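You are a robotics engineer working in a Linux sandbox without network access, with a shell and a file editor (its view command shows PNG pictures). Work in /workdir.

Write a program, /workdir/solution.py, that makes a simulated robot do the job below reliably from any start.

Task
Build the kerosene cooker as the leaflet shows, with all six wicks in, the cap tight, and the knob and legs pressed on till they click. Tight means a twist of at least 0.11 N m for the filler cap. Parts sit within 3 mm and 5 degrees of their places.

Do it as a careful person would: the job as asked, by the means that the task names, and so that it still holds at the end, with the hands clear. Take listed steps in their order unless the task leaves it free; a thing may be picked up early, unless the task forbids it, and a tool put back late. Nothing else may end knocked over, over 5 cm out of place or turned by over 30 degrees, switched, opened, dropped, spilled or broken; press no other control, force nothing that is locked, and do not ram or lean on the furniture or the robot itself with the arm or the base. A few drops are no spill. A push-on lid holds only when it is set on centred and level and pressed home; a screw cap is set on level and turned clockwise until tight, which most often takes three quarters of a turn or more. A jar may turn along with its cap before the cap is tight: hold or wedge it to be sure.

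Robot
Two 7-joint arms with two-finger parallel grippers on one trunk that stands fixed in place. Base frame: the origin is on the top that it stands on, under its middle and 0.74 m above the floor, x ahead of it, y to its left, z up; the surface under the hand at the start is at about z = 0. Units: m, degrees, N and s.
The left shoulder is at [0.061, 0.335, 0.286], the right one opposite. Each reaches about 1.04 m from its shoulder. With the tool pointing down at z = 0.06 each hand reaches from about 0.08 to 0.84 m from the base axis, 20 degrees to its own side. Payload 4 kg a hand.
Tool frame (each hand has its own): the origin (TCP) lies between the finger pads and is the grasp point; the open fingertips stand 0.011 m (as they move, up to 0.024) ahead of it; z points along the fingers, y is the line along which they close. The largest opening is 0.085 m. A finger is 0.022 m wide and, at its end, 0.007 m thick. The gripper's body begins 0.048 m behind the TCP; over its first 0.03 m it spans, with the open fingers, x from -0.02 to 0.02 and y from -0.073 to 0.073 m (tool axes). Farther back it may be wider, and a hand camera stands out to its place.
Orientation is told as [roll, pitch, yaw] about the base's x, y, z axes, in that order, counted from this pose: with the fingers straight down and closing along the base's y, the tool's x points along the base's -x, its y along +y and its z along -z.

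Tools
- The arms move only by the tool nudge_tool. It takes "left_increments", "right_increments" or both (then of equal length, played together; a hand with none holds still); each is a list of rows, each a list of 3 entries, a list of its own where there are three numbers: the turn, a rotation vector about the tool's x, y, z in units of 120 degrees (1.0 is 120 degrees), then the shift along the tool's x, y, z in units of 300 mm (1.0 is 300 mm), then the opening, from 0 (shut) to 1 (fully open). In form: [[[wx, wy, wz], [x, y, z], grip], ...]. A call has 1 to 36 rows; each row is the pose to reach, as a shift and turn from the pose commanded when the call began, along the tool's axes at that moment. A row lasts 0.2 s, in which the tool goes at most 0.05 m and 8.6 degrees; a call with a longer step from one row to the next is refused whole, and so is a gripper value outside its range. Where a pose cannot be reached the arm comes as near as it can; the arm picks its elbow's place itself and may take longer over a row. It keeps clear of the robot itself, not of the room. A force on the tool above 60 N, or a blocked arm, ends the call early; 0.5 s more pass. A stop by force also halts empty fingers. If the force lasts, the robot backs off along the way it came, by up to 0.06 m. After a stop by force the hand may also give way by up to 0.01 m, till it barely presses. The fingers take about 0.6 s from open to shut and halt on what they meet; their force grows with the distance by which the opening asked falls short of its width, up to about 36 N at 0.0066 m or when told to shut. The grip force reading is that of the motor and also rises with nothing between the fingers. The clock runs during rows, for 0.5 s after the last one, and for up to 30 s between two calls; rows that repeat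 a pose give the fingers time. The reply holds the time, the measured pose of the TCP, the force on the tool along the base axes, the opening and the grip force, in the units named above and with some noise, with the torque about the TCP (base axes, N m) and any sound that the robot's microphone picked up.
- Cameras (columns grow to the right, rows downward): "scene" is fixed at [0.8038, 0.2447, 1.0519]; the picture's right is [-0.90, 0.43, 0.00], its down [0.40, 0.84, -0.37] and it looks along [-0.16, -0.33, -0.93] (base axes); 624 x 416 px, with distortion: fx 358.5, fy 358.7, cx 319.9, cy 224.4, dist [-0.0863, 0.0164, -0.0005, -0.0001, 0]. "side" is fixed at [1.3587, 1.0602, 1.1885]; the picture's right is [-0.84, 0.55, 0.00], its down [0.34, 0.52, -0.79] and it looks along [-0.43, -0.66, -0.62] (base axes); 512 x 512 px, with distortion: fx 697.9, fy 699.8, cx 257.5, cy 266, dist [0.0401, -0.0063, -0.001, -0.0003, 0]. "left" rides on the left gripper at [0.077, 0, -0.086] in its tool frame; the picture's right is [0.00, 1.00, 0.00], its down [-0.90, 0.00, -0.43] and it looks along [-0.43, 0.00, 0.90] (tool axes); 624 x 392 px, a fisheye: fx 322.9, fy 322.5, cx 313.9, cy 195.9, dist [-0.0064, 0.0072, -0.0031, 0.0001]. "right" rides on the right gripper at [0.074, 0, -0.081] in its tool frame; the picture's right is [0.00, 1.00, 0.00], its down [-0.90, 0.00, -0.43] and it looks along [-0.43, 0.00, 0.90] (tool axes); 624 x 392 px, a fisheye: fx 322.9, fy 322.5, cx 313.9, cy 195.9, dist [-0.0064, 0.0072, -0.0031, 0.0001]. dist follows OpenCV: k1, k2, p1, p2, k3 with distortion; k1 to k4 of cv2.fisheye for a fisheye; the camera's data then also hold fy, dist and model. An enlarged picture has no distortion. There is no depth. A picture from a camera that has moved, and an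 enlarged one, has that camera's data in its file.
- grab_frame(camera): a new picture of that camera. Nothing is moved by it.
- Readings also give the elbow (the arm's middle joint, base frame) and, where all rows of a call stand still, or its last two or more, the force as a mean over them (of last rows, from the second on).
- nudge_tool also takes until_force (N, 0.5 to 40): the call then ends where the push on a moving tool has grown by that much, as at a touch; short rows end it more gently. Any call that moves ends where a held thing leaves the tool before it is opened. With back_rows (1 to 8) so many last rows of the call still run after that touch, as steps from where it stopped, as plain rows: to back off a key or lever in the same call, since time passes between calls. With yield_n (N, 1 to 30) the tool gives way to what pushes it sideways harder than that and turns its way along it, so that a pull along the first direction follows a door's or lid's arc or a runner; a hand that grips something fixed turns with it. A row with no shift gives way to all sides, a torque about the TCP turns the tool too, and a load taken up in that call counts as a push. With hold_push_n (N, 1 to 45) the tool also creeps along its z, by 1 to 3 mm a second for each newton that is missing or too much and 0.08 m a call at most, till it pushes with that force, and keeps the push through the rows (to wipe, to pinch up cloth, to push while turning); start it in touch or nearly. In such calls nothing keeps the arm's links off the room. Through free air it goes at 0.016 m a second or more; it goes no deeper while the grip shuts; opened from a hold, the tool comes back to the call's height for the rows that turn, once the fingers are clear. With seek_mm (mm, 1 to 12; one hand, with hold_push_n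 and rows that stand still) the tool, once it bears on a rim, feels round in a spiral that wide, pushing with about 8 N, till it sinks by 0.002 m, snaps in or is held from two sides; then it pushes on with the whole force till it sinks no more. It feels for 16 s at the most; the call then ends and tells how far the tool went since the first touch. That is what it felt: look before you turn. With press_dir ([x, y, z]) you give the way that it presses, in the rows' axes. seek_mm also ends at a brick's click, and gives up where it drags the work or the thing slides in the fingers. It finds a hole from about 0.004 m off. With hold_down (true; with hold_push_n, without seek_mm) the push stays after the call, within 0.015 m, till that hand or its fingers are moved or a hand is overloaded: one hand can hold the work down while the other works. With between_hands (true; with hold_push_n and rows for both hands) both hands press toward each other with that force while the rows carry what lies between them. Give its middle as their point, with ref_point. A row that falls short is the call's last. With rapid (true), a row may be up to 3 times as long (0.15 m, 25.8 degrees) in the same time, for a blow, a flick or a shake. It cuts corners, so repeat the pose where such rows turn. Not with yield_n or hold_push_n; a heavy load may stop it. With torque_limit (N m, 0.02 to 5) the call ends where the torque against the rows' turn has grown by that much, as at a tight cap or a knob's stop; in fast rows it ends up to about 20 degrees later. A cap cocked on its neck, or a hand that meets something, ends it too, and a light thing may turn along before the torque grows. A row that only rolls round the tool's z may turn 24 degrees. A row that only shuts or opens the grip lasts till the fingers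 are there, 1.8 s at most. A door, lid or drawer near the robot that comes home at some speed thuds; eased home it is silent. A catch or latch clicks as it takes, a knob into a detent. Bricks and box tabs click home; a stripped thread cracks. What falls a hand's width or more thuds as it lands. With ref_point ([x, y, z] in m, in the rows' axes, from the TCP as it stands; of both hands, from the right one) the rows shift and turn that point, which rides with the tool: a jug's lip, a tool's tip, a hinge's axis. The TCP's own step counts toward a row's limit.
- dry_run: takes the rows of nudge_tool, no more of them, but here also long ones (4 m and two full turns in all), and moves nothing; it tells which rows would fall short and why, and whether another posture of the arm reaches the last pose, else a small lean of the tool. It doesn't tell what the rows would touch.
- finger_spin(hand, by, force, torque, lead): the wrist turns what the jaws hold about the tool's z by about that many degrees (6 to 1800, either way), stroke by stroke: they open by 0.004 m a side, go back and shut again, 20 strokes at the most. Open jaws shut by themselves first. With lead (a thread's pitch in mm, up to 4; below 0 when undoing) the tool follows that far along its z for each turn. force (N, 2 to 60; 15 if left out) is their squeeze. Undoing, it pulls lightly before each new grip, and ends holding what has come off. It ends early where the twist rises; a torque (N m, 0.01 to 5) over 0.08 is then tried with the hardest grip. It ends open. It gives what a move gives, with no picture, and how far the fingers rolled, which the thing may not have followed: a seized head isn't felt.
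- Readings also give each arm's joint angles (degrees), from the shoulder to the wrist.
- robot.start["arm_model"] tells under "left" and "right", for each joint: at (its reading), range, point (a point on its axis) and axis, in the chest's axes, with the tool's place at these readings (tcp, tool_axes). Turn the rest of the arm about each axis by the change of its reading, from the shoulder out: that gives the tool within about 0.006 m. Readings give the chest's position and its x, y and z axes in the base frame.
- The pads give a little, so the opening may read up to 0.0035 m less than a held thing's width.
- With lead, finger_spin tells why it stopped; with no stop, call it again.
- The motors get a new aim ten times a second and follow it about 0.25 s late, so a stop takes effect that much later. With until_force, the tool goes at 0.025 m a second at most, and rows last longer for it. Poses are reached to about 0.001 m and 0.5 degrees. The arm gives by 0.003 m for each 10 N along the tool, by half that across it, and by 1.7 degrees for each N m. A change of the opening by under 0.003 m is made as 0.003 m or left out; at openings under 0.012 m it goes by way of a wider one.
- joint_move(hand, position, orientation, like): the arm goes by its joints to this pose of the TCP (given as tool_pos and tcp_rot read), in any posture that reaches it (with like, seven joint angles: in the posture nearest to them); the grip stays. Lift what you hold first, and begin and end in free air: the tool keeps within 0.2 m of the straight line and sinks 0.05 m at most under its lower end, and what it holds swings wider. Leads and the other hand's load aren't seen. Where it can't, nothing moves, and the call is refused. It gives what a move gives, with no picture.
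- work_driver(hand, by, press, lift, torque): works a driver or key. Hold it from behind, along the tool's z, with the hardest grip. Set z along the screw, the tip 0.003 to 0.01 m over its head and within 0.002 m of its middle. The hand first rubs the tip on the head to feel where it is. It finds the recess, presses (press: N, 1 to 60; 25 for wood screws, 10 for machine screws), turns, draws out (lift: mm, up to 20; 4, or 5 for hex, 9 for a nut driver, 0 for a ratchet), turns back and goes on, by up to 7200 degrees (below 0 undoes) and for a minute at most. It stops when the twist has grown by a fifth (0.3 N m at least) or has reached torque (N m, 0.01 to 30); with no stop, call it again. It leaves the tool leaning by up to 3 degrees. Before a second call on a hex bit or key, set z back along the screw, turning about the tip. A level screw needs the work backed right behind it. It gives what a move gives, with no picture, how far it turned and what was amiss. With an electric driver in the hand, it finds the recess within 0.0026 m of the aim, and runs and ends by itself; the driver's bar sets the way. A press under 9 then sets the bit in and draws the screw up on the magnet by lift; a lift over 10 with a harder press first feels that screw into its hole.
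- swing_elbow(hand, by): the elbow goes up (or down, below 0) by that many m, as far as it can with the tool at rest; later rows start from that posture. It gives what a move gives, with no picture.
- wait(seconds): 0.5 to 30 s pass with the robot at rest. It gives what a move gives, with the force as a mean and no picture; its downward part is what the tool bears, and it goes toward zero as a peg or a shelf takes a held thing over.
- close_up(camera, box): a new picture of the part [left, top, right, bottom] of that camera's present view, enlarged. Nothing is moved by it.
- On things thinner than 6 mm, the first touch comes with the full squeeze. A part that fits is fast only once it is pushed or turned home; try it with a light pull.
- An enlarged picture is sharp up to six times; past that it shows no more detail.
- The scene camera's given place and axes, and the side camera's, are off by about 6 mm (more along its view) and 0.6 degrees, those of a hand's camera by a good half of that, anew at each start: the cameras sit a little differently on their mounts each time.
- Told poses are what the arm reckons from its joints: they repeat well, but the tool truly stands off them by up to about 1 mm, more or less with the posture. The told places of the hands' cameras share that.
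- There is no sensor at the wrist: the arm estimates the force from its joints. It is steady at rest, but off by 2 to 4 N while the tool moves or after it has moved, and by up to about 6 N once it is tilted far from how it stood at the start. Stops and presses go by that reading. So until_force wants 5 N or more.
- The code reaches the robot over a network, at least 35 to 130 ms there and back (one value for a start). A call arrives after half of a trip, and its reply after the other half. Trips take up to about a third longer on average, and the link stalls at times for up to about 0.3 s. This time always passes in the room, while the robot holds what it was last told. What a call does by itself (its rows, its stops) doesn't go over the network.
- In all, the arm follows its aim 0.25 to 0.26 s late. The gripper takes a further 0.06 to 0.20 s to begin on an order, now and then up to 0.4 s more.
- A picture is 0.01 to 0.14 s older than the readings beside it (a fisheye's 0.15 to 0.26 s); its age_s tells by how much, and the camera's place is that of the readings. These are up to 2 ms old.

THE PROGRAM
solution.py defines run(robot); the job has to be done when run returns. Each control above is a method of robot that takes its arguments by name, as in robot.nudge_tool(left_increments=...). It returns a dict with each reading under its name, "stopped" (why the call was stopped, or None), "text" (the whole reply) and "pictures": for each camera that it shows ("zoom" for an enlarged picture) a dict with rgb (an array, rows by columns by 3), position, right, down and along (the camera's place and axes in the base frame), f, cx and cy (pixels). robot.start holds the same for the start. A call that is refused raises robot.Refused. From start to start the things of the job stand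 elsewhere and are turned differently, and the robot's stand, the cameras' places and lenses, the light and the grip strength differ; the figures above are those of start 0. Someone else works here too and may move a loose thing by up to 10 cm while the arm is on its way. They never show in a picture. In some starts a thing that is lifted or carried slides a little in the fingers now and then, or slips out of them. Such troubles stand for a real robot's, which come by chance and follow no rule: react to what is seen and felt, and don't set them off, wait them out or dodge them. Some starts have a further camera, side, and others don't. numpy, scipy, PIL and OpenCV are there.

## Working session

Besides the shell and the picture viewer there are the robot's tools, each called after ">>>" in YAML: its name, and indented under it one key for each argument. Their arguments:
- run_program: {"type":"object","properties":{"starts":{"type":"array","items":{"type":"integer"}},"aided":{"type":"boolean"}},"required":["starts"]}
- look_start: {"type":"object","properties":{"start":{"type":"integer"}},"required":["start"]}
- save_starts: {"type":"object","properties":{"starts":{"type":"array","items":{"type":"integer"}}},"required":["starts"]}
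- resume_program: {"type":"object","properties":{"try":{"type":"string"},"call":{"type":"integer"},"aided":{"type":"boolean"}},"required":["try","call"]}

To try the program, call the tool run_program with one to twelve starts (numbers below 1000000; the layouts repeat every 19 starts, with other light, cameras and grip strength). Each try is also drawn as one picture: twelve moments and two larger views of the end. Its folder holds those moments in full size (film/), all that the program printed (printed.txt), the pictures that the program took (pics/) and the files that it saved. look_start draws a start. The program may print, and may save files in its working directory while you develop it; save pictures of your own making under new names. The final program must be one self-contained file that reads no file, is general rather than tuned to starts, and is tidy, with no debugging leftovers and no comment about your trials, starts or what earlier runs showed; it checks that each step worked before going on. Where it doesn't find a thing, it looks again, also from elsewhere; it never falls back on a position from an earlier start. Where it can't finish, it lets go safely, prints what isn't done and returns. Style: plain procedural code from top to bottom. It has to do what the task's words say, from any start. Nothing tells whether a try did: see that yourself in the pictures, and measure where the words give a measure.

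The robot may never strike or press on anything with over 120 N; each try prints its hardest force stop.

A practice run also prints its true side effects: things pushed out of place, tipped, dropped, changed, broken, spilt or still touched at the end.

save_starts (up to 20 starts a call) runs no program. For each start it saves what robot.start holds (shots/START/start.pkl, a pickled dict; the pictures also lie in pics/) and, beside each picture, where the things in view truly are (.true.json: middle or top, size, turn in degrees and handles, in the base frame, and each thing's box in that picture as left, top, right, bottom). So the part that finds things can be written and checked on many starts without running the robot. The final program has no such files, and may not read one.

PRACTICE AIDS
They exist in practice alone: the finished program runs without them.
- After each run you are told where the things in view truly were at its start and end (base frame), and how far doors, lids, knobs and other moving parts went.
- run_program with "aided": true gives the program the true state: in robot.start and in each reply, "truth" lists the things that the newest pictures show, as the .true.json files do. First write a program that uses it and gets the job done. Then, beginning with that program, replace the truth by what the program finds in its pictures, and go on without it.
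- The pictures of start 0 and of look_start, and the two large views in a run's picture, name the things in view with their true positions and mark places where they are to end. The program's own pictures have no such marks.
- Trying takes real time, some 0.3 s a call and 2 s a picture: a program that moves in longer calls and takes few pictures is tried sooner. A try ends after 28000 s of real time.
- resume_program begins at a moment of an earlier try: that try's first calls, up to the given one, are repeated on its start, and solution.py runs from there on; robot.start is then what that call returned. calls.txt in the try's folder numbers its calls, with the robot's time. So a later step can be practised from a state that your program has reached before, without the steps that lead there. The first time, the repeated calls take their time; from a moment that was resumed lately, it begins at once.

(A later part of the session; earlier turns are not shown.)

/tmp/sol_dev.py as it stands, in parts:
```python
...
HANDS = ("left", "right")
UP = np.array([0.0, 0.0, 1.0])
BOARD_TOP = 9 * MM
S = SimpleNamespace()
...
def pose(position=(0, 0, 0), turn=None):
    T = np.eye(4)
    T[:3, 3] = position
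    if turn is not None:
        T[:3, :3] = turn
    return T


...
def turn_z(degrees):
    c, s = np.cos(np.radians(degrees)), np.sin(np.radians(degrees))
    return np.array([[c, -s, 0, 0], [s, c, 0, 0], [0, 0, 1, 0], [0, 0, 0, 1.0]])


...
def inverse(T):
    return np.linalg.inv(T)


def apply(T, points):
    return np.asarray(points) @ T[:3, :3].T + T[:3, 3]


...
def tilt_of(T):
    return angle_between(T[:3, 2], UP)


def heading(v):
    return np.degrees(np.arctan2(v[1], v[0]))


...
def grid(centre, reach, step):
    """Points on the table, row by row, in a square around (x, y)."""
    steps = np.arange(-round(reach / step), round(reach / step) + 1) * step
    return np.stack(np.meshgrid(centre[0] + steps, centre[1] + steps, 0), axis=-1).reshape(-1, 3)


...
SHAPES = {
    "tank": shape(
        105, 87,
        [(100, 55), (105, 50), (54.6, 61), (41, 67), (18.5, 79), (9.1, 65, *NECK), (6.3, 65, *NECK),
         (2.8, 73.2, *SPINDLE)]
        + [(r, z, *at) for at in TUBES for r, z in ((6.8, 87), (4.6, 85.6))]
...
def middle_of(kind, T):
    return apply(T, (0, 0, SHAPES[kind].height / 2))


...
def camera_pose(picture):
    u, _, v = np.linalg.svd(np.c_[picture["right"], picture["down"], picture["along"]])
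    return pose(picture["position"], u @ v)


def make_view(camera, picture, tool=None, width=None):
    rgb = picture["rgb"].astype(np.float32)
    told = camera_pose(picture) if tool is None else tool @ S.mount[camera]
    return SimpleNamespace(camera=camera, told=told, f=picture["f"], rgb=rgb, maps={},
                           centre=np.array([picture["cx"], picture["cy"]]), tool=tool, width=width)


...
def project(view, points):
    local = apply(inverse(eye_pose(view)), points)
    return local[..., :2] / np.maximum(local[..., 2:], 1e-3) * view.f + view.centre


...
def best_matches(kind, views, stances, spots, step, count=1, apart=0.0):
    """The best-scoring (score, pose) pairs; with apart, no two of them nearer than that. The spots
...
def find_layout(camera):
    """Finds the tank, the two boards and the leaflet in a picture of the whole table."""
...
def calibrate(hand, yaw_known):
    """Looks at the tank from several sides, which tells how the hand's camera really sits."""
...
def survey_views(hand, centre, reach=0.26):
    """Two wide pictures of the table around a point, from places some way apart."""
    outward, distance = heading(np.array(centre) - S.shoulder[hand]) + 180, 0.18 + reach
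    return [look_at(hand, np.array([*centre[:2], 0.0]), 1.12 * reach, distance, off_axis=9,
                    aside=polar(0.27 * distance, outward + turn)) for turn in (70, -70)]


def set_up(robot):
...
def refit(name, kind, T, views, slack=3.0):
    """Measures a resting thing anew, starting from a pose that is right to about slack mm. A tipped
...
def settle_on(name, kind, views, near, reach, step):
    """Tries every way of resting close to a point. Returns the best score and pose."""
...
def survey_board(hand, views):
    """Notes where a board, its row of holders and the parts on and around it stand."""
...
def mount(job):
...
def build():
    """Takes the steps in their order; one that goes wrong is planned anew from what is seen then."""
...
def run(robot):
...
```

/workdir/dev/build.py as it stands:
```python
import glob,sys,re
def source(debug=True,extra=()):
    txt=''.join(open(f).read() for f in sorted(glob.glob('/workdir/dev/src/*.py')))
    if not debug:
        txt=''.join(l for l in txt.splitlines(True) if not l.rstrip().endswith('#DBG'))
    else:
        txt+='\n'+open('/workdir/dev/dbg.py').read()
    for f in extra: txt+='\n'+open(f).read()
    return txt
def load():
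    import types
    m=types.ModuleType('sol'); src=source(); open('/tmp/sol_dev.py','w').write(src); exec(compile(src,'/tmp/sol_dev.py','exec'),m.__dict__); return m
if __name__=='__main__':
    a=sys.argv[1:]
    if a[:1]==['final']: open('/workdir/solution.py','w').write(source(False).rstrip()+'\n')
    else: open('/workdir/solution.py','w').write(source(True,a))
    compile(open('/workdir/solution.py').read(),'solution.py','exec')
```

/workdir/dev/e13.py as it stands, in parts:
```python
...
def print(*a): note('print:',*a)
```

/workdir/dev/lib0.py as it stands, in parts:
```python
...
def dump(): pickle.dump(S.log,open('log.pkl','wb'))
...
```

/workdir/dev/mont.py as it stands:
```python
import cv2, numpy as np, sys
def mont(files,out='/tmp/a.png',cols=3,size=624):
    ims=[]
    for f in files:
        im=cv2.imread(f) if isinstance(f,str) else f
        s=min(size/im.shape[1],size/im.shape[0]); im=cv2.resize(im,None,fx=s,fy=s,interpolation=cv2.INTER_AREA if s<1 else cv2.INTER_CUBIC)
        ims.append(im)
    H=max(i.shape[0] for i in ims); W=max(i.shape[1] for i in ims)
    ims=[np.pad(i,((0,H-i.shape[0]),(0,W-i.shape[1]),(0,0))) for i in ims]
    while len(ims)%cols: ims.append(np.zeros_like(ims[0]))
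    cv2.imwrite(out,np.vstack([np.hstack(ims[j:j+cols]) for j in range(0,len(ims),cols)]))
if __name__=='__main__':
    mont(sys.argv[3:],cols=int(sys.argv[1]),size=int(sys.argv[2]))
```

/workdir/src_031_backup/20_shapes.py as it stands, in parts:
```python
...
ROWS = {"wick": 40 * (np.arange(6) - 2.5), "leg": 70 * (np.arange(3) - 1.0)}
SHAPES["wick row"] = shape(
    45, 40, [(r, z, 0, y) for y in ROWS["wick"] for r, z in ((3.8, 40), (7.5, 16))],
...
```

```bash
cd /workdir/dev; cat > rp.py <<'EOF'
import build,sys,time,pickle,json,glob; M=build.load(); globals().update(M.__dict__)
import cv2
def fmt2(T): return '%s tilt %.0f toward %.0f'%(np.round(T[:3,3],4),tilt_of(T),heading(T[:3,2]))
def note(*a): print(*[round(x,2) if isinstance(x,(float,np.floating)) else x for x in a])
M.note=lambda *a: None
def pic(run,n):
    p=json.load(open('/workdir/runs/%s/pics/%03d_zoom.json'%(run,n))); p['rgb']=cv2.imread('/workdir/runs/%s/pics/%03d_zoom.png'%(run,n))[...,::-1].copy(); return p
def view(run,n,hand,width=0.085):
    p=pic(run,n)
    if hand=='scene': return make_view(hand,p)
    return make_view(hand,p,camera_pose(p)@inverse(S.mount[hand]),width)
def replay(run,first,seq):
    """first: picture of find_layout (n, camera); seq: the twelve pictures of the survey"""
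    f='/tmp/rp_%s.pkl'%run
    st=pickle.load(open('/workdir/shots/%s/start.pkl'%run.split('start')[1],'rb'))
    set_up(SimpleNamespace(start=st))
    import os
    if os.path.exists(f):
        S.things,S.mount_error,S.last_seen=pickle.load(open(f,'rb')); return
    q=[first[0]]+list(seq)
    M.go_home=M.make_way=lambda *a:None
    M.photograph=lambda cam,*a,**k: view(run,q.pop(0),cam)
    M.look_at=M.photograph
    M.note=note
    find_layout(first[1])
    for k,hand in enumerate(HANDS[::-1]):
        calibrate(hand,yaw_known=bool(k))
        survey_board(hand,survey_views(hand,S.things[hand+' board'][1][:3,3]))
    pickle.dump((S.things,S.mount_error,S.last_seen),open(f,'wb'))
EOF
cat > r78.py <<'EOF'
from rp import *
R='031_start78'
replay(R,(23,'left'),(27,30,32,35,39,41,45,48,50,53,56,59))
M.note=note; S.verbose=1
S.things.pop('cap')
for ns in ((112,),(114,),(122,125),):
  pass
for ns in ((112,),(114,),(122,125),(134+9-9,)*0+(140,143),(147,149)):
    vs=[view(R,n,'right') for n in ns]
    near=np.array([0.399,-0.262,0.01])
    t=time.time()
    s,T=settle_on('cap','cap',vs,near,0.016,0.0016)
    T,sh=refit('cap','cap',T,vs,1.0)
    print('==',ns,round(s,2),round(sh,2),fmt2(T),time.time()-t)
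EOF
cat > r80.py <<'EOF'
from rp import *
R='031_start80'
replay(R,(7,'scene'),(10,13,15,19,22,24,29,31,34,36,39,41))
EOF
(OMP_NUM_THREADS=1 python3 r78.py > /tmp/r78 2>&1 &) ; OMP_NUM_THREADS=1 python3 r80.py; sleep 5; cat /tmp/r78; cd ..; python3 dev/mont.py 4 480 $(for n in 201 206 208 211 213 215 217 219 221 224 226 228 230 232 234 238; do echo runs/031_start80/pics/${n}_zoom.png; done)
```

```text
layout 0.4 1.16 0.69
tank [0.52, 0.62, 0.52, 0.69, 0.53, 0.63] [519.5 3.1 -4.3] tilt 0.4 hd -111 yaw -178.1
tank [0.68] [518.3 0.8 -4.1] tilt 0.3 hd -80 yaw -178.1
tank [0.7] [518.2 -2.7 -4.0] tilt 0.2 hd 14 yaw -178.1
tank [0.71] [522.5 -2.9 -3.3] tilt 0.4 hd 120 yaw -178.0
calibration right [-0.42 -1.45 -3.99  0.22  0.2  -0.05  2.02 -2.77 -0.11  0.03] [[-0.14, 0.17, -0.51, -0.08, 0.09, 0.01], [0.16, -0.06, 0.19, -0.05, 0.13, -0.01], [0.15, -0.0, -0.14, -0.05, 0.12, -0.05], [-0.17, -0.1, 0.42, 0.06, 0.19, 0.06]] [520.4 -0.2 -0.1] tilt 0.0 hd 0 yaw -178.0
leg 0.34 0.59 [119.1 71.2 9.1] tilt 0.1 hd 16 yaw -0.1
shield 0.88 [476.6 -421.9 7.9] tilt 0.1 hd 125 yaw 0.9
wide sleeve 0.78 [571.5 -188.1 9.0] tilt 0.0 hd 52 yaw -0.0
small sleeve 0.33 [594.4 -462.2 -0.0] tilt 0.1 hd -150 yaw 0.0
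spreader 0.68 [641.3 -299.5 9.0] tilt 0.0 hd 20 yaw 0.0
cap 0.86 [665.4 -216.7 5.7] tilt 25.8 hd -0 yaw 0.1
tank [0.7] [526.5 -3.8 -2.3] tilt 0.4 hd 143 yaw -178.0
tank [0.71] [527.2 -0.7 -1.9] tilt 0.5 hd -178 yaw -177.9
tank [0.74] [523.8 3.6 -1.9] tilt 0.3 hd -108 yaw -178.2
tank [0.71] [519.3 1.3 -2.0] tilt 0.3 hd -37 yaw -178.1
calibration left [ 2.3   0.26 -1.8  -0.03  0.41 -0.07 -3.58  2.18 -0.21  0.14] [[-0.03, -0.07, -0.34, -0.03, 0.06, 0.03], [0.17, -0.0, 0.1, 0.03, 0.08, 0.02], [-0.32, -0.04, 0.1, 0.0, 0.01, -0.04], [0.18, 0.11, 0.05, 0.07, 0.1, -0.0]] [523.0 -0.8 -0.2] tilt 0.0 hd 0 yaw -177.9
wick 0.51 0.62 [-113.2 -2.3 9.3] tilt 0.0 hd -165 yaw -0.1
ring 0.78 [472.7 394.3 9.1] tilt 0.1 hd -86 yaw 103.9
knob 0.88 [643.9 161.8 9.0] tilt 0.0 hd -122 yaw -0.0
layout 0.34 1.08 0.46
tank [0.7, 0.51, 0.62, 0.52, 0.62, 0.51] [458.4 -24.7 3.3] tilt 0.2 hd -142 yaw 5.9
tank [0.73] [453.8 -23.0 3.2] tilt 0.1 hd -97 yaw 5.9
tank [0.74] [449.8 -25.4 2.9] tilt 0.2 hd -19 yaw 5.9
tank [0.74] [450.5 -30.9 2.8] tilt 0.4 hd 80 yaw 5.8
calibration right [ 3.56 -0.25  3.11  0.08  0.23  0.11  3.85  2.97 -0.04  0.01] [[0.14, 0.11, 0.25, -0.05, -0.03, 0.03], [-0.13, -0.03, 0.16, -0.09, -0.06, 0.0], [0.15, -0.13, -0.14, 0.03, -0.05, 0.04], [-0.16, 0.05, -0.29, -0.2, -0.03, -0.08]] [454.1 -27.5 -0.0] tilt 0.0 hd 0 yaw 5.8
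leg 0.48 0.59 [-118.5 2.7 9.0] tilt 0.0 hd 118 yaw -0.0
shield 0.88 [533.5 -399.2 8.8] tilt 0.0 hd -38 yaw 0.0
wide sleeve 0.73 [557.0 -191.2 8.9] tilt 0.1 hd 46 yaw 0.0
small sleeve 0.43 [690.8 -447.7 6.9] tilt 16.6 hd -51 yaw 127.8
spreader 0.63 [649.5 -361.5 9.0] tilt 0.0 hd -31 yaw 0.0
cap 0.9 [402.3 -263.5 5.6] tilt 25.7 hd 180 yaw -0.3
tank [0.7] [452.5 -24.2 -4.9] tilt 0.1 hd 33 yaw 5.9
tank [0.73] [454.9 -24.1 -4.8] tilt 0.1 hd 155 yaw 6.0
tank [0.73] [455.8 -26.2 -4.2] tilt 0.4 hd 117 yaw 5.9
tank [0.76] [454.5 -27.9 -4.4] tilt 0.3 hd 106 yaw 6.0
calibration left [ 1.55  0.67 -4.32 -0.16  0.04  0.19 -0.75  2.09 -0.24 -0.25] [[0.24, 0.09, -0.28, -0.21, 0.14, -0.03], [-0.25, 0.09, -0.41, -0.09, 0.04, 0.0], [-0.01, -0.1, 0.33, -0.2, -0.01, -0.04], [0.03, -0.08, 0.27, -0.15, -0.14, 0.07]] [453.5 -25.9 -0.2] tilt 0.0 hd 0 yaw 5.8
leg 0.11 0.21 [-104.1 -101.9 9.1] tilt 0.1 hd -93 yaw 2.1
Traceback (most recent call last):
  File "/workdir/dev/r78.py", line 3, in <module>
    replay(R,(23,'left'),(27,30,32,35,39,41,45,48,50,53,56,59))
    ~~~~~~^^^^^^^^^^^^^^^^^^^^^^^^^^^^^^^^^^^^^^^^^^^^^^^^^^^^^
  File "/workdir/dev/rp.py", line 28, in replay
    survey_board(hand,survey_views(hand,S.things[hand+' board'][1][:3,3]))
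    ~~~~~~~~~~~~^^^^^^^^^^^^^^^^^^^^^^^^^^^^^^^^^^^^^^^^^^^^^^^^^^^^^^^^^^
  File "/tmp/sol_dev.py", line 1272, in survey_board
    raise Trouble(f"no row of holders shows on the {hand} board")
sol.Trouble: no row of holders shows on the left board
```

View /tmp/a.png

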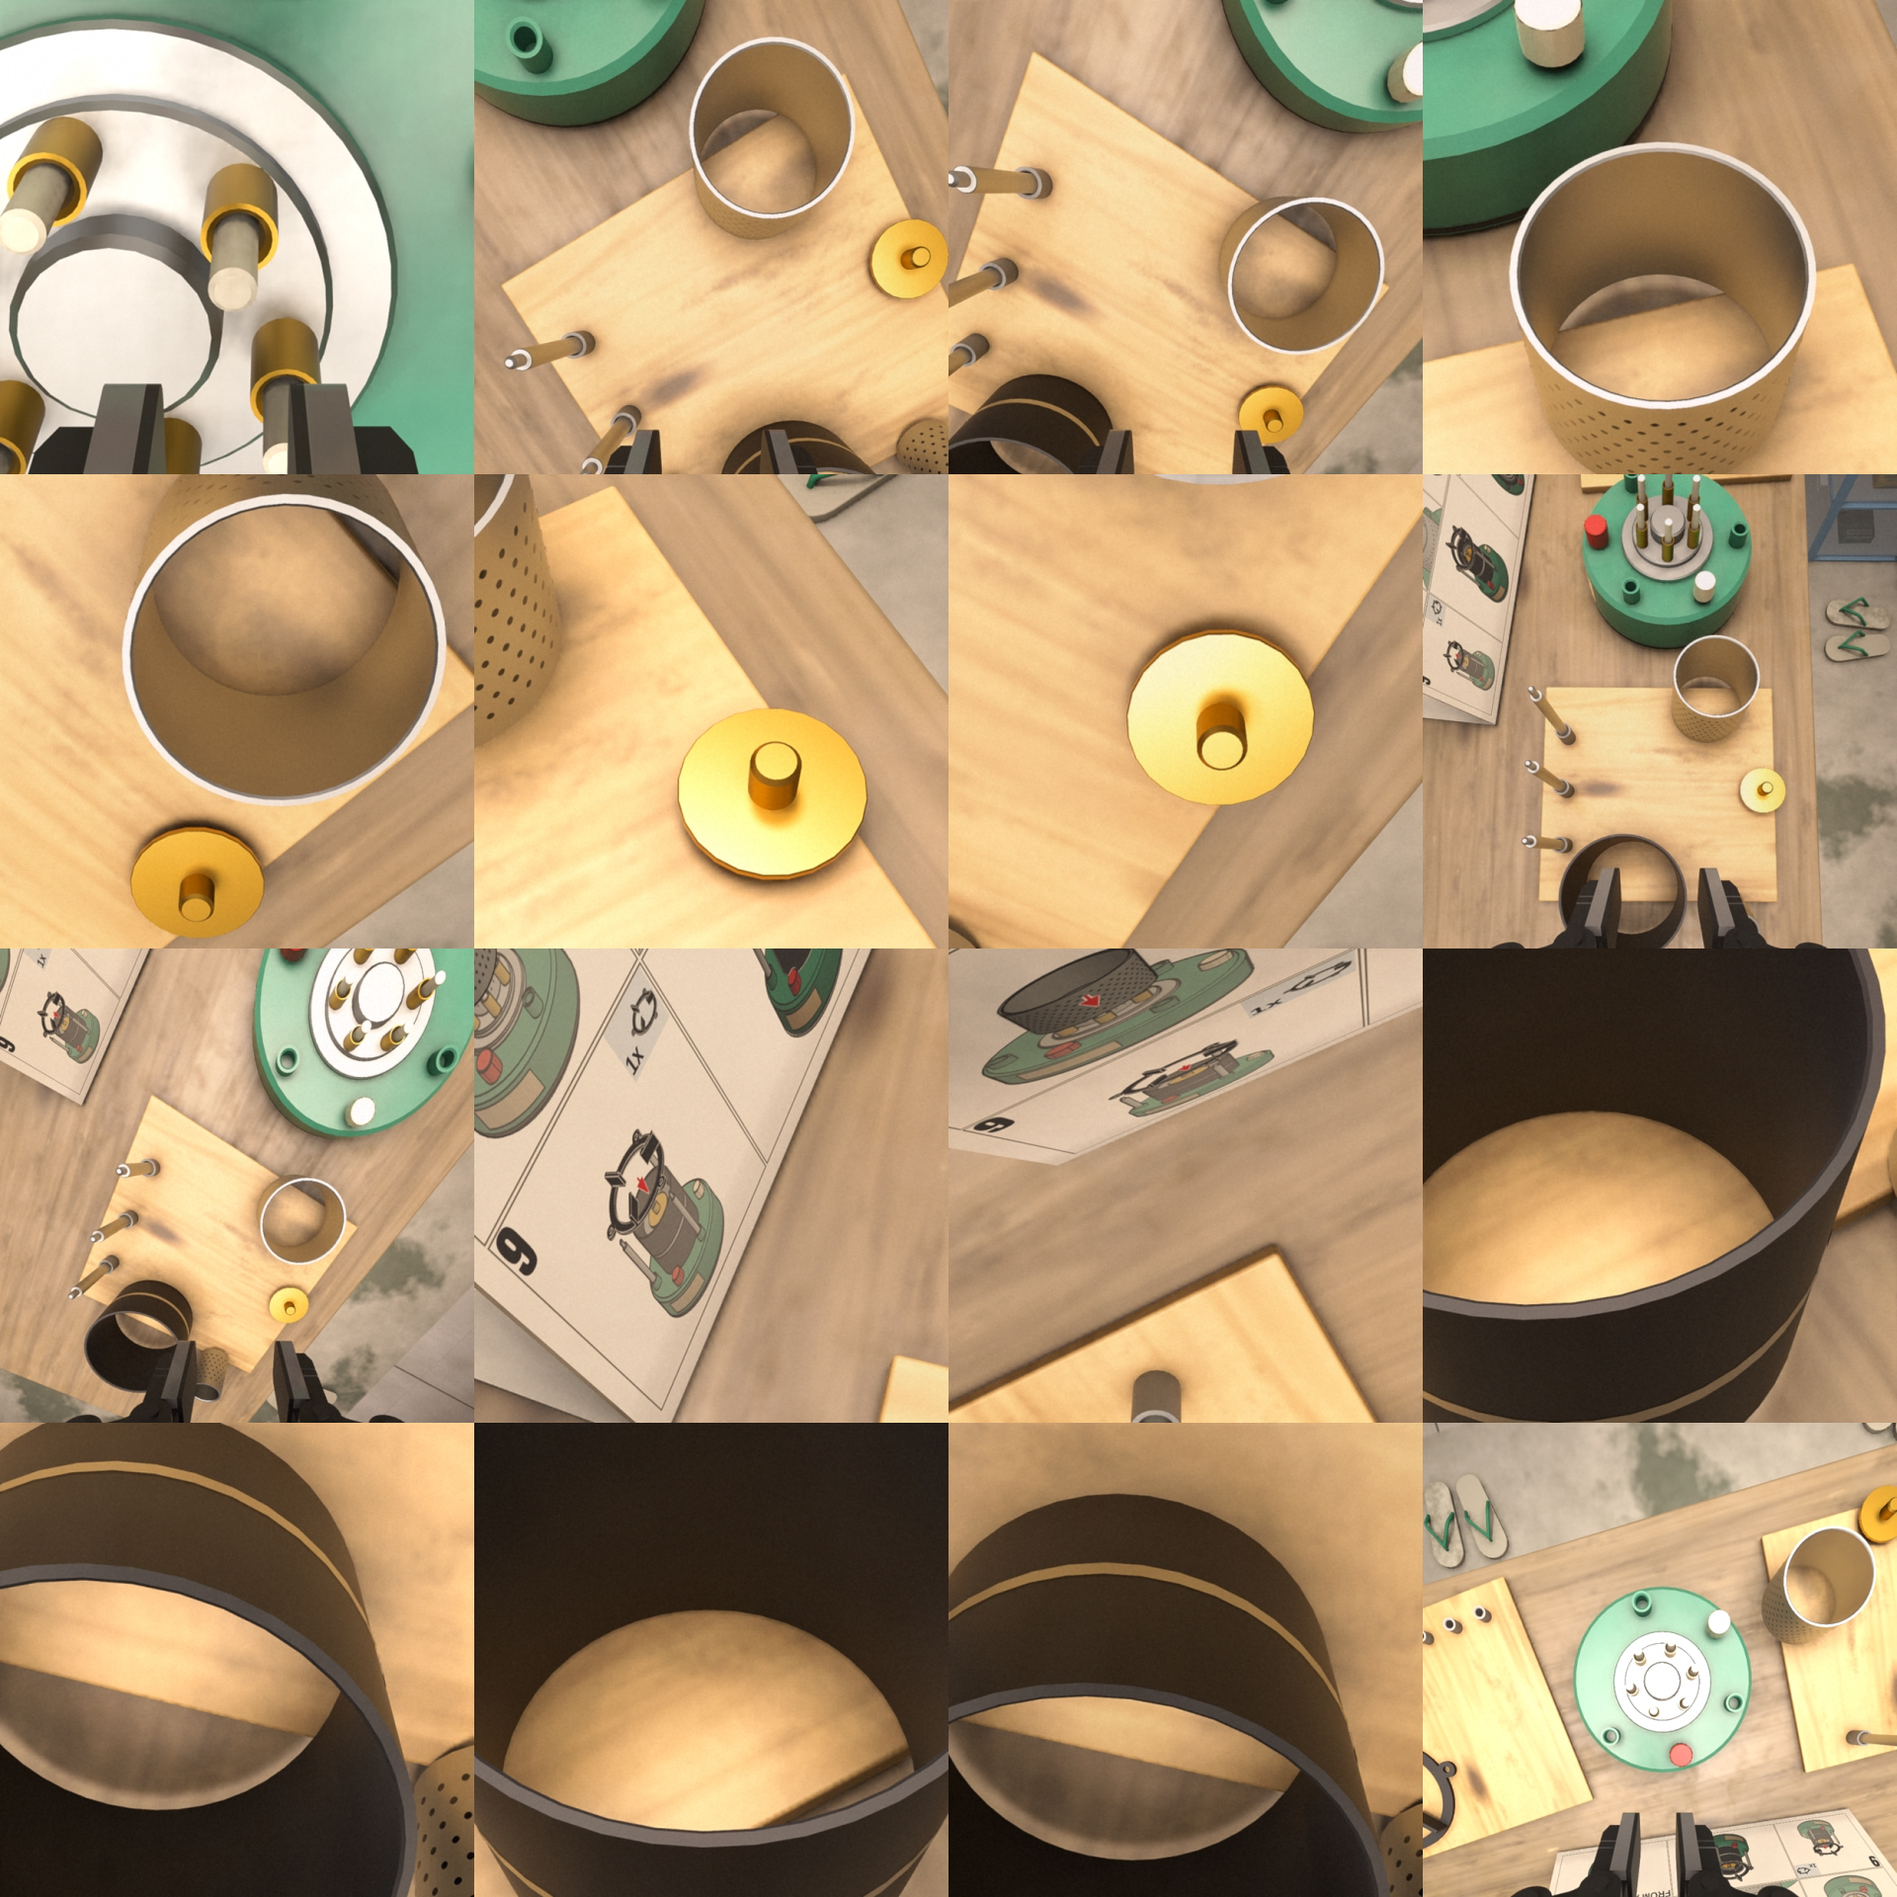

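```bash
cd /workdir/dev; python3 - <<'EOF'
s=open('rp.py').read()
s=s.replace("        survey_board(hand,survey_views(hand,S.things[hand+' board'][1][:3,3]))","        print(hand,fmt2(S.things[hand+' board'][1]),heading(S.things[hand+' board'][1][:3,0]))\n        with suppress(Trouble): survey_board(hand,survey_views(hand,S.things[hand+' board'][1][:3,3]))\n        print(hand,fmt2(S.things[hand+' board'][1]),heading(S.things[hand+' board'][1][:3,0]))")
open('rp.py','w').write(s)
EOF
cat > r78.py <<'EOF'
from rp import *
R='031_start78'
replay(R,(23,'left'),(27,30,32,35,39,41,45,48,50,53,56,59))
M.note=note; S.verbose=1
T0=S.things.pop('cap')[1]
for ns in ((112,),(114,),(122,125),(140,143)):
    vs=[view(R,n,'right') for n in ns]
    T,sh=refit('cap','cap',T0,vs,3.0)
    print('refit',ns,round(sh,2),fmt2(T))
    near=middle_of('cap',T0)
    t=time.time()
    s,T=settle_on('cap','cap',vs,near,0.016,0.0016)
    T,sh=refit('cap','cap',T,vs,1.0)
    print('==',ns,round(s,2),round(sh,2),fmt2(T),time.time()-t)
EOF
OMP_NUM_THREADS=1 python3 r78.py 2>&1 | cut -c1-200; grep -A12 '"board\|"name": "board\|board' ../shots/78/pics/000_scene.true.json | head -60
```

```text
layout 0.34 1.08 0.46
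tank [0.7, 0.51, 0.62, 0.52, 0.62, 0.51] [458.4 -24.7 3.3] tilt 0.2 hd -142 yaw 5.9
tank [0.73] [453.8 -23.0 3.2] tilt 0.1 hd -97 yaw 5.9
tank [0.74] [449.8 -25.4 2.9] tilt 0.2 hd -19 yaw 5.9
tank [0.74] [450.5 -30.9 2.8] tilt 0.4 hd 80 yaw 5.8
calibration right [ 3.56 -0.25  3.11  0.08  0.23  0.11  3.85  2.97 -0.04  0.01] [[0.14, 0.11, 0.25, -0.05, -0.03, 0.03], [-0.13, -0.03, 0.16, -0.09, -0.06, 0.0], [0.15, -0.13, -0.14, 0.03, -0.05, 0.04
right [ 0.562 -0.312  0.   ] tilt 0 toward 0 -2.1447856306789532
leg 0.48 0.59 [-118.5 2.7 9.0] tilt 0.0 hd 118 yaw -0.0
shield 0.88 [533.5 -399.2 8.8] tilt 0.0 hd -38 yaw 0.0
wide sleeve 0.73 [557.0 -191.2 8.9] tilt 0.1 hd 46 yaw 0.0
small sleeve 0.43 [690.8 -447.7 6.9] tilt 16.6 hd -51 yaw 127.8
spreader 0.63 [649.5 -361.5 9.0] tilt 0.0 hd -31 yaw 0.0
cap 0.9 [402.3 -263.5 5.6] tilt 25.7 hd 180 yaw -0.3
right [ 0.5573 -0.3144 -0.0002] tilt 0 toward 13 -1.488751562958613
tank [0.7] [452.5 -24.2 -4.9] tilt 0.1 hd 33 yaw 5.9
tank [0.73] [454.9 -24.1 -4.8] tilt 0.1 hd 155 yaw 6.0
tank [0.73] [455.8 -26.2 -4.2] tilt 0.4 hd 117 yaw 5.9
tank [0.76] [454.5 -27.9 -4.4] tilt 0.3 hd 106 yaw 6.0
calibration left [ 1.55  0.67 -4.32 -0.16  0.04  0.19 -0.75  2.09 -0.24 -0.25] [[0.24, 0.09, -0.28, -0.21, 0.14, -0.03], [-0.25, 0.09, -0.41, -0.09, 0.04, 0.0], [-0.01, -0.1, 0.33, -0.2, -0.01, -0.04]
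left [0.429 0.264 0.   ] tilt 0 toward 0 1.8552143693210468
leg 0.11 0.21 [-104.1 -101.9 9.1] tilt 0.1 hd -93 yaw 2.1
left [ 0.4278  0.2704 -0.0001] tilt 0 toward -47 0.946809968905128
refit (112,) 0.75 [ 0.4029 -0.264   0.0061] tilt 29 toward 178
   cand cap 0.86 0.76 1.0 0.0 0.85 [402.9 -264.0 6.1] tilt 29.0 hd 177 yaw -2.5
   cand cap 0.75 0.55 1.0 0.0 0.65 [395.9 -263.4 20.8] tilt 153.1 hd -6 yaw 175.8
   cand cap 0.61 0.41 1.0 0.0 0.5 [409.9 -266.1 20.3] tilt 103.9 hd 167 yaw -176.4
   cand cap 0.6 0.28 1.0 0.0 0.45 [397.2 -264.2 0.1] tilt 0.1 hd 88 yaw -0.1
== (112,) 0.85 0.76 [ 0.4029 -0.264   0.0062] tilt 29 toward 177 1.8729023933410645
refit (114,) 0.71 [ 0.4025 -0.2641  0.0061] tilt 27 toward 178
   cand cap 0.8 0.71 1.0 0.0 0.8 [402.6 -264.2 6.2] tilt 27.9 hd 178 yaw -1.8
   cand cap 0.7 0.51 1.0 0.0 0.65 [395.6 -262.6 -0.0] tilt 0.1 hd -128 yaw 0.0
   cand cap 0.6 0.56 1.0 0.0 0.62 [395.1 -263.7 20.3] tilt 151.0 hd -6 yaw -5.2
   cand cap 0.55 0.72 1.0 0.0 0.71 [402.6 -264.3 6.3] tilt 28.2 hd 177 yaw 171.1
== (114,) 0.8 0.73 [ 0.4025 -0.2642  0.0061] tilt 28 toward 177 1.2531728744506836
refit (122, 125) 0.83 [ 0.4032 -0.2637  0.0062] tilt 29 toward 179
   cand cap 0.85 0.83 1.0 0.0 0.89 [403.1 -263.7 6.2] tilt 29.0 hd 179 yaw -0.4
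   cand cap 0.65 0.53 1.0 0.0 0.61 [396.3 -264.6 20.0] tilt 152.6 hd 9 yaw 178.5
   cand cap 0.64 0.83 1.0 0.0 0.82 [403.4 -263.6 6.4] tilt 29.3 hd 179 yaw 174.2
   cand cap 0.62 0.47 1.0 0.0 0.59 [397.9 -263.5 0.0] tilt 0.0 hd 138 yaw -0.0
== (122, 125) 0.89 0.83 [ 0.4032 -0.2637  0.0063] tilt 29 toward 179 3.2094686031341553
refit (140, 143) 0.82 [ 0.4035 -0.264   0.006 ] tilt 29 toward 178
   cand cap 0.83 0.82 1.0 0.0 0.88 [403.5 -264.1 6.1] tilt 29.0 hd 178 yaw -3.4
   cand cap 0.57 0.38 1.0 0.0 0.52 [397.2 -264.1 0.0] tilt 0.0 hd 76 yaw -0.0
   cand cap 0.56 0.51 1.0 0.0 0.57 [395.2 -263.8 20.4] tilt 150.1 hd -3 yaw -4.7
   cand cap 0.56 0.82 1.0 0.0 0.79 [403.9 -263.9 6.1] tilt 29.0 hd 178 yaw 172.1
== (140, 143) 0.88 0.82 [ 0.4036 -0.2641  0.0061] tilt 29 toward 178 3.8044214248657227
```

```bash
cd /workdir/dev; grep -n "def travel" -A48 src/40_arms.py; grep -n "def lose_sight" -A12 src/*.py; grep -n "def make_way" -A16 src/*.py; grep -n "def go_home" -A16 src/*.py
```

```text
263:def travel(hand, goal):
264-    """Goes to a pose in free air, over all that stands on the way. A load is kept low."""
265-    if swivel_of(hand) > 36 and joints_of(hand)[6] < 130:
266-        command("swing_elbow", hand=hand, by=0.2)
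267-    start, cloud, held = tool_pose(hand), obstacles(posts=False), S.held.get(hand)
268-    boxes = np.vstack([hand_boxes(width_of(hand)), hand_boxes(S.opening[hand])])
269-    straight = crossing(hand, start, goal)
270-    heights = np.array([T[2, 3] for T in straight])
271-    way = np.arange(len(straight)) * max(np.linalg.norm(goal[:2, 3] - start[:2, 3]) / len(straight), 0.006)
272-    if held:
273-        heights[1:-1] = 0
274-    path, margin = straight, 0.016 + 0.03 * S.bumps
275-    for _ in range(2):
276-        needed = [T[2, 3] + max(lift_needed(T, boxes, cloud, margin),
277-                                lift_needed(T @ held.pose, box_around(held.kind), cloud, margin) if held else -1)
278-                  for T in path]
279-        slopes = 1.2 * np.maximum(np.abs(way - way[:, None]) - 0.017, 0)
280-        heights = (np.maximum(heights, needed) - slopes).max(axis=1) if held else np.maximum(
281-            heights, (needed - slopes / 2).max(axis=1))
282-        path = [within_reach(hand, pose((*T[:2, 3], z), T[:3, :3])) for T, z in zip(straight, heights)]
283-    reply = play(hand, paced([start] + path + [goal], 0.03 if held else 0.044) + [goal])
284-    if not reply["stopped"] and off_pose(hand, goal):
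285-        reply = line_to(hand, goal, rest=1)
286-    if reply["stopped"] and "left the tool" not in reply["stopped"]:
287-        S.bumps, S.upset = S.bumps + 1, True
288-        rise(hand, 0.05)
289-        raise (Again if S.bumps < 3 else Trouble)(f"the {hand} hand met something on its way")
290-
291-
292-def off_pose(hand, goal):
293-    T = tool_pose(hand)
294-    return np.linalg.norm(T[:3, 3] - goal[:3, 3]) > 0.004 or turn_between(T, goal) > 2.5
295-
296-
297-def home_pose(hand):
298-    """High and out to the hand's own side, with the wrist in the middle of its range."""
299-    side = 25 if hand == "left" else -25
300-    return pose(S.shoulder[hand] + (*polar(0.42, side), 0.06)) @ turn_z(side + 180) @ DOWN
301-
302-
303-def straighten(hand):
304-    """Brings the arm home by its joints, which also puts the elbow back up."""
305-    T = tool_pose(hand)
306-    if T[2, 3] < 0.33:
307-        line_to(hand, within_reach(hand, shifted(T, UP * (0.34 - T[2, 3]))), 0.03)
308-    goal = home_pose(hand)
309-    angles = Rotation.from_matrix((goal @ DOWN)[:3, :3]).as_euler("xyz", degrees=True)
310-    command("joint_move", hand=hand, position=goal[:3, 3].tolist(), orientation=angles.tolist(),
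311-            like=posture(hand, goal).tolist())
src/40_arms.py:162:def lose_sight(name, point):
src/40_arms.py-163-    S.last_seen[name] = np.array(point)
src/40_arms.py-164-    S.things.pop(name, None)
src/40_arms.py-165-    raise Again(f"the {name} is not where it was")
src/40_arms.py-166-
src/40_arms.py-167-
src/40_arms.py-168-def check_load(hand):
src/40_arms.py-169-    held = S.held[hand]
src/40_arms.py-170-    if width_of(hand) < held.width - 2.5 * MM:
src/40_arms.py-171-        del S.held[hand]
src/40_arms.py-172-        middle = middle_of(held.kind, tool_pose(hand) @ held.pose)
src/40_arms.py-173-        S.upset |= np.linalg.norm((middle - S.things["tank"][1][:3, 3])[:2]) < 0.14 + size_of(held.kind)
src/40_arms.py-174-        print(f"the {held.name} slipped out of the fingers")
src/40_arms.py:319:def make_way(hand):
src/40_arms.py-320-    """Gets a hand ready for work and the other one out of its way."""
src/40_arms.py-321-    go_home(HANDS[hand == "left"])
src/40_arms.py-322-    if not -25 < swivel_of(hand) < 75:
src/40_arms.py-323-        straighten(hand)
src/40_arms.py-324-
src/40_arms.py:314:def go_home(hand):
src/40_arms.py-315-    if np.linalg.norm(tool_pose(hand)[:3, 3] - home_pose(hand)[:3, 3]) > 0.02:
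src/40_arms.py-316-        travel(hand, home_pose(hand))
src/40_arms.py-317-
src/40_arms.py-318-
src/40_arms.py-319-def make_way(hand):
src/40_arms.py-320-    """Gets a hand ready for work and the other one out of its way."""
src/40_arms.py-321-    go_home(HANDS[hand == "left"])
src/40_arms.py-322-    if not -25 < swivel_of(hand) < 75:
src/40_arms.py-323-        straighten(hand)
src/40_arms.py-324-
```

```bash
cd /workdir/dev; sed -n '/^def shove/,/^def plan_clearing/p' src/80_work.py | head -100; cat > r78b.py <<'EOF'
from rp import *
R='031_start78'
replay(R,(23,'left'),(27,30,32,35,39,41,45,48,50,53,56,59))
for k,(kind,T) in S.things.items(): print(k,fmt2(T),round(heading(T[:3,0]),1))
vs=[view(R,n,'left') for n in (56,59)]
board=S.things['left board'][1]
ims=[]
for v in vs:
    im=v.rgb.astype(np.uint8)[...,::-1].copy()
    for l in SHAPES['board'].lines:
        a,b=project(v,apply(board,l.reshape(2,3))).astype(int); cv2.line(im,tuple(map(int,a)),tuple(map(int,b)),(0,0,255),1)
    ims.append(cv2.resize(im,(800,800)))
cv2.imwrite('/tmp/a.png',np.hstack(ims))
for a in range(-12,13,2):
    st=[pose(UP*BOARD_TOP,board[:3,:3])@turn_z(a)]
    s,T=best_matches('wick row',vs,st,grid(board[:2,3],0.17,0.002),0.002)[0]; print(a,round(s,2),fmt2(T))
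for n in (107,112,114,116,119,122):
    p=json.load(open('/workdir/runs/%s/pics/%03d_zoom.json'%(R,n))); print(n,p)
EOF
OMP_NUM_THREADS=1 python3 r78b.py; python3 -c "
import json
for t in json.load(open('/workdir/shots/78/pics/000_scene.true.json'))['things'] if isinstance(json.load(open('/workdir/shots/78/pics/000_scene.true.json')),dict) else json.load(open('/workdir/shots/78/pics/000_scene.true.json')): print(str(t)[:200])"
```

```text
def shove(name):
    """Pushes a thing that no hand can grip a little way off, if it can be to where one can."""
    kind, plan = S.things[name][0], None
    for aim, by in free_pushes(name):
        push = plan_push(name, aim, by)
        plan = plan or push
        if push and plan_move(name, push.goal, [push.goal], GRIPS[kind], HOVER):
            plan = push
            break
    if plan is None:
        raise Trouble(f"there is no way to grip the {name}")
    note("shove", name, plan.hand, fmt(plan.start), fmt(plan.end), fmt(plan.goal))  #DBG
    hand, hover = plan.hand, shifted(plan.start, UP * HOVER)
    make_way(hand)
    S.opening[hand] = 0
    travel(hand, hover)
    if not off_pose(hand, hover):
        if not line_to(hand, plan.start, 0.004, until_force=10)["stopped"]:
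            line_to(hand, plan.end, 0.003, rest=2, until_force=10)
        rise(hand, HOVER)
    S.opening[hand] = 0.04
    rise(hand, 0.025, rest=2)
    lose_sight(name, middle_of(kind, plan.goal))


# ---------------------------------------------------------------- building

def step(name, kind, at, seat, entry):
    """A part goes at (x, y) on the tank, with its foot at the height seat; it engages below entry."""
    return SimpleNamespace(name=name, kind=kind, seat=pose(np.array([*at, seat]) * MM), depth=(entry - seat) * MM)


STEPS = ([step("knob", "knob", SPINDLE, 61, 73), step("cap", "cap", NECK, 57.5, 67)]
         + [step(f"wick {k + 1}", "wick", at, 67, 87) for k, at in enumerate(TUBES)]
         + [step("small sleeve", "small sleeve", (0, 0), 67, 79), step("wide sleeve", "wide sleeve", (0, 0), 61, 67),
            step("spreader", "spreader", (0, 0), 125, 132), step("shield", "shield", (0, 0), 55, 61)]
         + [step(f"leg {k + 1}", "leg", at, 55, 71) for k, at in enumerate(SOCKETS)]
         + [step("ring", "ring", (0, 0), 163, 176)])
LEFT_TO_GO = {"knob": 0.0075, "cap": 0.0062, "leg": 0.009, "wick": 0.012, "small sleeve": 0.006, "ring": 0.006}


def seat_of(job):
    return S.things["tank"][1] @ job.seat


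def move_tank(T):
    """Notes the tank's new pose, and with it that of all that is on it."""
    change = pose(T[:3, 3]) @ turn_z(heading(T[:3, 0])) @ inverse(S.things["tank"][1])
    for name in ["tank"] + S.done:
        S.things[name] = (S.things[name][0], change @ S.things[name][1])


def measure_place(hand, job):
    """Measures the tank afresh around a part's place. Returns how far that place has moved."""
    held, tank, seat = S.held.get(hand), S.things["tank"][1], seat_of(job)
    point = apply(tank, (*job.seat[:2, 3] * 0.7, 0.065))
    view = photograph(hand, point, 0.075 if SHAPES[job.kind].radius < 0.015 and job.kind != "leg" else 0.11)
    hiding = others_than("tank") + ([(held.kind, view.tool @ held.pose)] if held else [])
    T, share = fit("tank", tank, [view], (1.5, 1.5, 0.4, 0.05, 0.05, 0.5), pose(point), hiding, coarse=1.2 * MM)
    note("tank", share, fmt(T), np.round((T - tank)[:3, 3] / MM, 1))  #DBG
    if share < 0.5:
        T = find_tank(hand)
    move_tank(T)
    return np.linalg.norm((seat_of(job) - seat)[:3, 3])


def find_tank(hand):
    """Looks for the tank from higher up, where it has been moved."""
    tank, held = S.things["tank"][1], S.held.get(hand)
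    view = look_at(hand, apply(tank, UP * 0.06), 0.2, 0.36, off_axis=-8 if held else 12)
    rough = best_matches("tank", [view], [pose(turn=tank[:3, :3]) @ turn_z(a) for a in range(-45, 46, 3)],
                         grid(tank[:2, 3], 0.12, 0.003), 0.003)[0][1]
    T, share = fit("tank", rough, [view], (4, 4, 0.4, 0.05, 0.05, 3), coarse=1.6 * MM)
    note("find tank", share, fmt(T))  #DBG
    return T if share > 0.3 else tank


def hover_height(job):
    return max(lift_needed(seat_of(job), box_around(job.kind), obstacles([job.name]), 0.0), job.depth) + 0.018


def mouth_of(job):
    """The mouth of a leg's socket, which the shield may hide from the hand's camera."""
    return seat_of(job)[:3, 3] + UP * (job.depth + 0.002) if job.kind == "leg" else None


def plan_mount(job, T):
    steepest = {"cap": 0, "knob": 30}.get(job.kind, 90)
    grips = [grip for grip in GRIPS[job.kind] if grip.mounts and abs(grip.lean) <= steepest]
    goals = [seat_of(job) @ spin for spin in spins_of(job.kind)]
    return plan_move(job.name, T, goals, grips, hover_height(job), mouth_of(job))


def plan_clearing(job, other):
tank [ 0.4535 -0.0259 -0.0002] tilt 0 toward 0 5.8
left board [ 0.4278  0.2704 -0.0001] tilt 0 toward -47 0.9
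right board [ 0.5573 -0.3144 -0.0002] tilt 0 toward 13 -1.5
leaflet [0.3494 0.0168 0.    ] tilt 0 toward 0 -3.0
leg 1 [ 0.437  -0.3786  0.009 ] tilt 0 toward 0 0.0
leg holder 1 [ 0.437  -0.3786  0.009 ] tilt 0 toward 0 0.0
leg 2 [ 0.4389 -0.3087  0.009 ] tilt 0 toward 0 0.0
leg holder 2 [ 0.4389 -0.3087  0.009 ] tilt 0 toward 0 0.0
leg 3 [ 0.4407 -0.2387  0.009 ] tilt 0 toward 0 0.0
leg holder 3 [ 0.4407 -0.2387  0.009 ] tilt 0 toward 0 0.0
shield [ 0.5335 -0.3992  0.0088] tilt 0 toward -38 0.0
wide sleeve [ 0.557  -0.1912  0.0089] tilt 0 toward 46 0.0
small sleeve [ 0.6908 -0.4477  0.0069] tilt 17 toward -51 127.8
spreader [ 0.6495 -0.3615  0.009 ] tilt 0 toward -31 0.0
cap [ 0.4023 -0.2635  0.0056] tilt 26 toward 180 -0.3
-12 0.07 [0.5578 0.1784 0.009 ] tilt 0 toward -47
-10 0.07 [0.3178 0.1244 0.009 ] tilt 0 toward -47
-8 0.07 [0.3318 0.2144 0.009 ] tilt 0 toward -47
-6 0.07 [0.3498 0.1144 0.009 ] tilt 0 toward -47
-4 0.07 [0.3198 0.1244 0.009 ] tilt 0 toward -47
-2 0.07 [0.3218 0.2284 0.009 ] tilt 0 toward -47
0 0.08 [0.3298 0.1144 0.009 ] tilt 0 toward -47
2 0.07 [0.3278 0.1144 0.009 ] tilt 0 toward -47
4 0.07 [0.3258 0.1364 0.009 ] tilt 0 toward -47
6 0.07 [0.3358 0.1044 0.009 ] tilt 0 toward -47
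8 0.07 [0.3258 0.1384 0.009 ] tilt 0 toward -47
10 0.07 [0.3338 0.1284 0.009 ] tilt 0 toward -47
12 0.07 [0.3318 0.1224 0.009 ] tilt 0 toward -47
107 {'position': [0.3249, -0.2423, 0.1757], 'right': [0.2649, 0.9643, 0.0004], 'down': [0.8691, -0.2389, 0.4331], 'along': [0.4177, -0.1144, -0.9014], 'f': 1811.5, 'cx': 326.0, 'cy': 317.1, 'age_s': 0.22}
112 {'position': [0.4683, -0.2686, 0.1767], 'right': [-0.0793, -0.9968, 0.0044], 'down': [-0.9009, 0.0735, 0.4278], 'along': [-0.4268, 0.03, -0.9039], 'f': 1737.2, 'cx': 358.8, 'cy': 297.1, 'age_s': 0.161}
114 {'position': [0.3922, -0.3142, 0.3251], 'right': [-1.0, -0.0016, -0.0011], 'down': [-0.002, 0.9013, 0.4331], 'along': [0.0004, 0.4331, -0.9013], 'f': 519.0, 'cx': 322.6, 'cy': 507.0, 'age_s': 0.151}
116 {'position': [0.3818, -0.2293, 0.3277], 'right': [-0.9669, -0.2554, 0.0], 'down': [-0.2512, 0.9512, 0.1795], 'along': [-0.0458, 0.1736, -0.9838], 'f': 518.8, 'cx': 327.6, 'cy': 503.9, 'age_s': 0.177}
119 {'position': [0.3686, -0.3619, 0.2186], 'right': [-0.9667, 0.2559, 0.0053], 'down': [0.1983, 0.7356, 0.6477], 'along': [0.1619, 0.6272, -0.7619], 'f': 1797.5, 'cx': 365.6, 'cy': 762.7, 'age_s': 0.154}
122 {'position': [0.3078, -0.2115, 0.2189], 'right': [0.504, 0.8637, 0.003], 'down': [0.6584, -0.3864, 0.646], 'along': [0.559, -0.3235, -0.7635], 'f': 1816.2, 'cx': 366.2, 'cy': 764.2, 'age_s': 0.182}
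{'name': 'cooker tank', 'centre': [0.506, -0.003, 0.044], 'size': [0.21, 0.21, 0.087], 'yaw': 93.0, 'tilt': 0, 'foot_top_z': [0.0, 0.087], 'box': [272, 153, 364, 244]}
{'name': 'wick', 'centre': [0.663, 0.175, 0.029], 'size': [0.008, 0.008, 0.04], 'yaw': 91.0, 'tilt': 0, 'foot_top_z': [0.009, 0.049], 'box': [416, 221, 421, 228]}
{'name': 'wick', 'centre': [0.662, 0.215, 0.029], 'size': [0.008, 0.008, 0.04], 'yaw': 91.0, 'tilt': 0, 'foot_top_z': [0.009, 0.049], 'box': [431, 214, 436, 221]}
{'name': 'wick', 'centre': [0.661, 0.255, 0.029], 'size': [0.008, 0.008, 0.04], 'yaw': 91.0, 'tilt': 0, 'foot_top_z': [0.009, 0.049], 'box': [445, 206, 452, 214]}
{'name': 'wick', 'centre': [0.66, 0.295, 0.029], 'size': [0.008, 0.008, 0.04], 'yaw': 91.0, 'tilt': 0, 'foot_top_z': [0.009, 0.049], 'box': [460, 199, 467, 206]}
{'name': 'wick', 'centre': [0.659, 0.335, 0.029], 'size': [0.008, 0.008, 0.04], 'yaw': 91.0, 'tilt': 0, 'foot_top_z': [0.009, 0.049], 'box': [475, 191, 482, 199]}
{'name': 'wick', 'centre': [0.658, 0.375, 0.029], 'size': [0.008, 0.008, 0.04], 'yaw': 91.0, 'tilt': 0, 'foot_top_z': [0.009, 0.049], 'box': [489, 185, 496, 192]}
{'name': 'small flame sleeve', 'centre': [0.699, -0.454, 0.038], 'size': [0.049, 0.049, 0.065], 'yaw': -45.0, 'tilt': 16, 'foot_top_z': [-0.001, 0.076], 'box': [141, 345, 178, 375]}
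{'name': 'wide flame sleeve', 'centre': [0.557, -0.189, 0.047], 'size': [0.093, 0.093, 0.075], 'yaw': 83.0, 'tilt': 0, 'foot_top_z': [0.009, 0.084], 'box': [227, 222, 274, 272]}
{'name': 'heat shield', 'centre': [0.534, -0.397, 0.059], 'size': [0.12, 0.12, 0.1], 'yaw': -89.0, 'tilt': 0, 'foot_top_z': [0.009, 0.109], 'box': [120, 241, 190, 308]}
{'name': 'flame spreader', 'centre': [0.65, -0.359, 0.022], 'size': [0.058, 0.058, 0.026], 'yaw': 64.0, 'tilt': 0, 'foot_top_z': [0.009, 0.035], 'box': [182, 307, 210, 334]}
{'name': 'pan ring', 'centre': [0.507, 0.251, 0.023], 'size': [0.169, 0.174, 0.027], 'yaw': 91.0, 'tilt': 0, 'foot_top_z': [0.009, 0.036], 'box': [383, 131, 455, 195]}
{'name': 'filler cap', 'centre': [0.399, -0.262, 0.014], 'size': [0.026, 0.026, 0.017], 'yaw': -132.0, 'tilt': 29, 'foot_top_z': [-0.003, 0.03], 'box': [192, 200, 205, 213]}
{'name': 'wick knob', 'centre': [0.474, 0.435, 0.011], 'size': [0.023, 0.023, 0.018], 'yaw': 0.0, 'tilt': 90, 'foot_top_z': [-0.002, 0.025], 'box': [465, 117, 477, 128]}
{'name': 'cooker leg', 'centre': [0.438, -0.377, 0.07], 'size': [0.012, 0.012, 0.121], 'yaw': 89.0, 'tilt': 0, 'foot_top_z': [0.009, 0.13], 'box': [140, 221, 158, 240]}
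{'name': 'cooker leg', 'centre': [0.439, -0.307, 0.07], 'size': [0.012, 0.012, 0.121], 'yaw': 89.0, 'tilt': 0, 'foot_top_z': [0.009, 0.13], 'box': [170, 208, 187, 228]}
```

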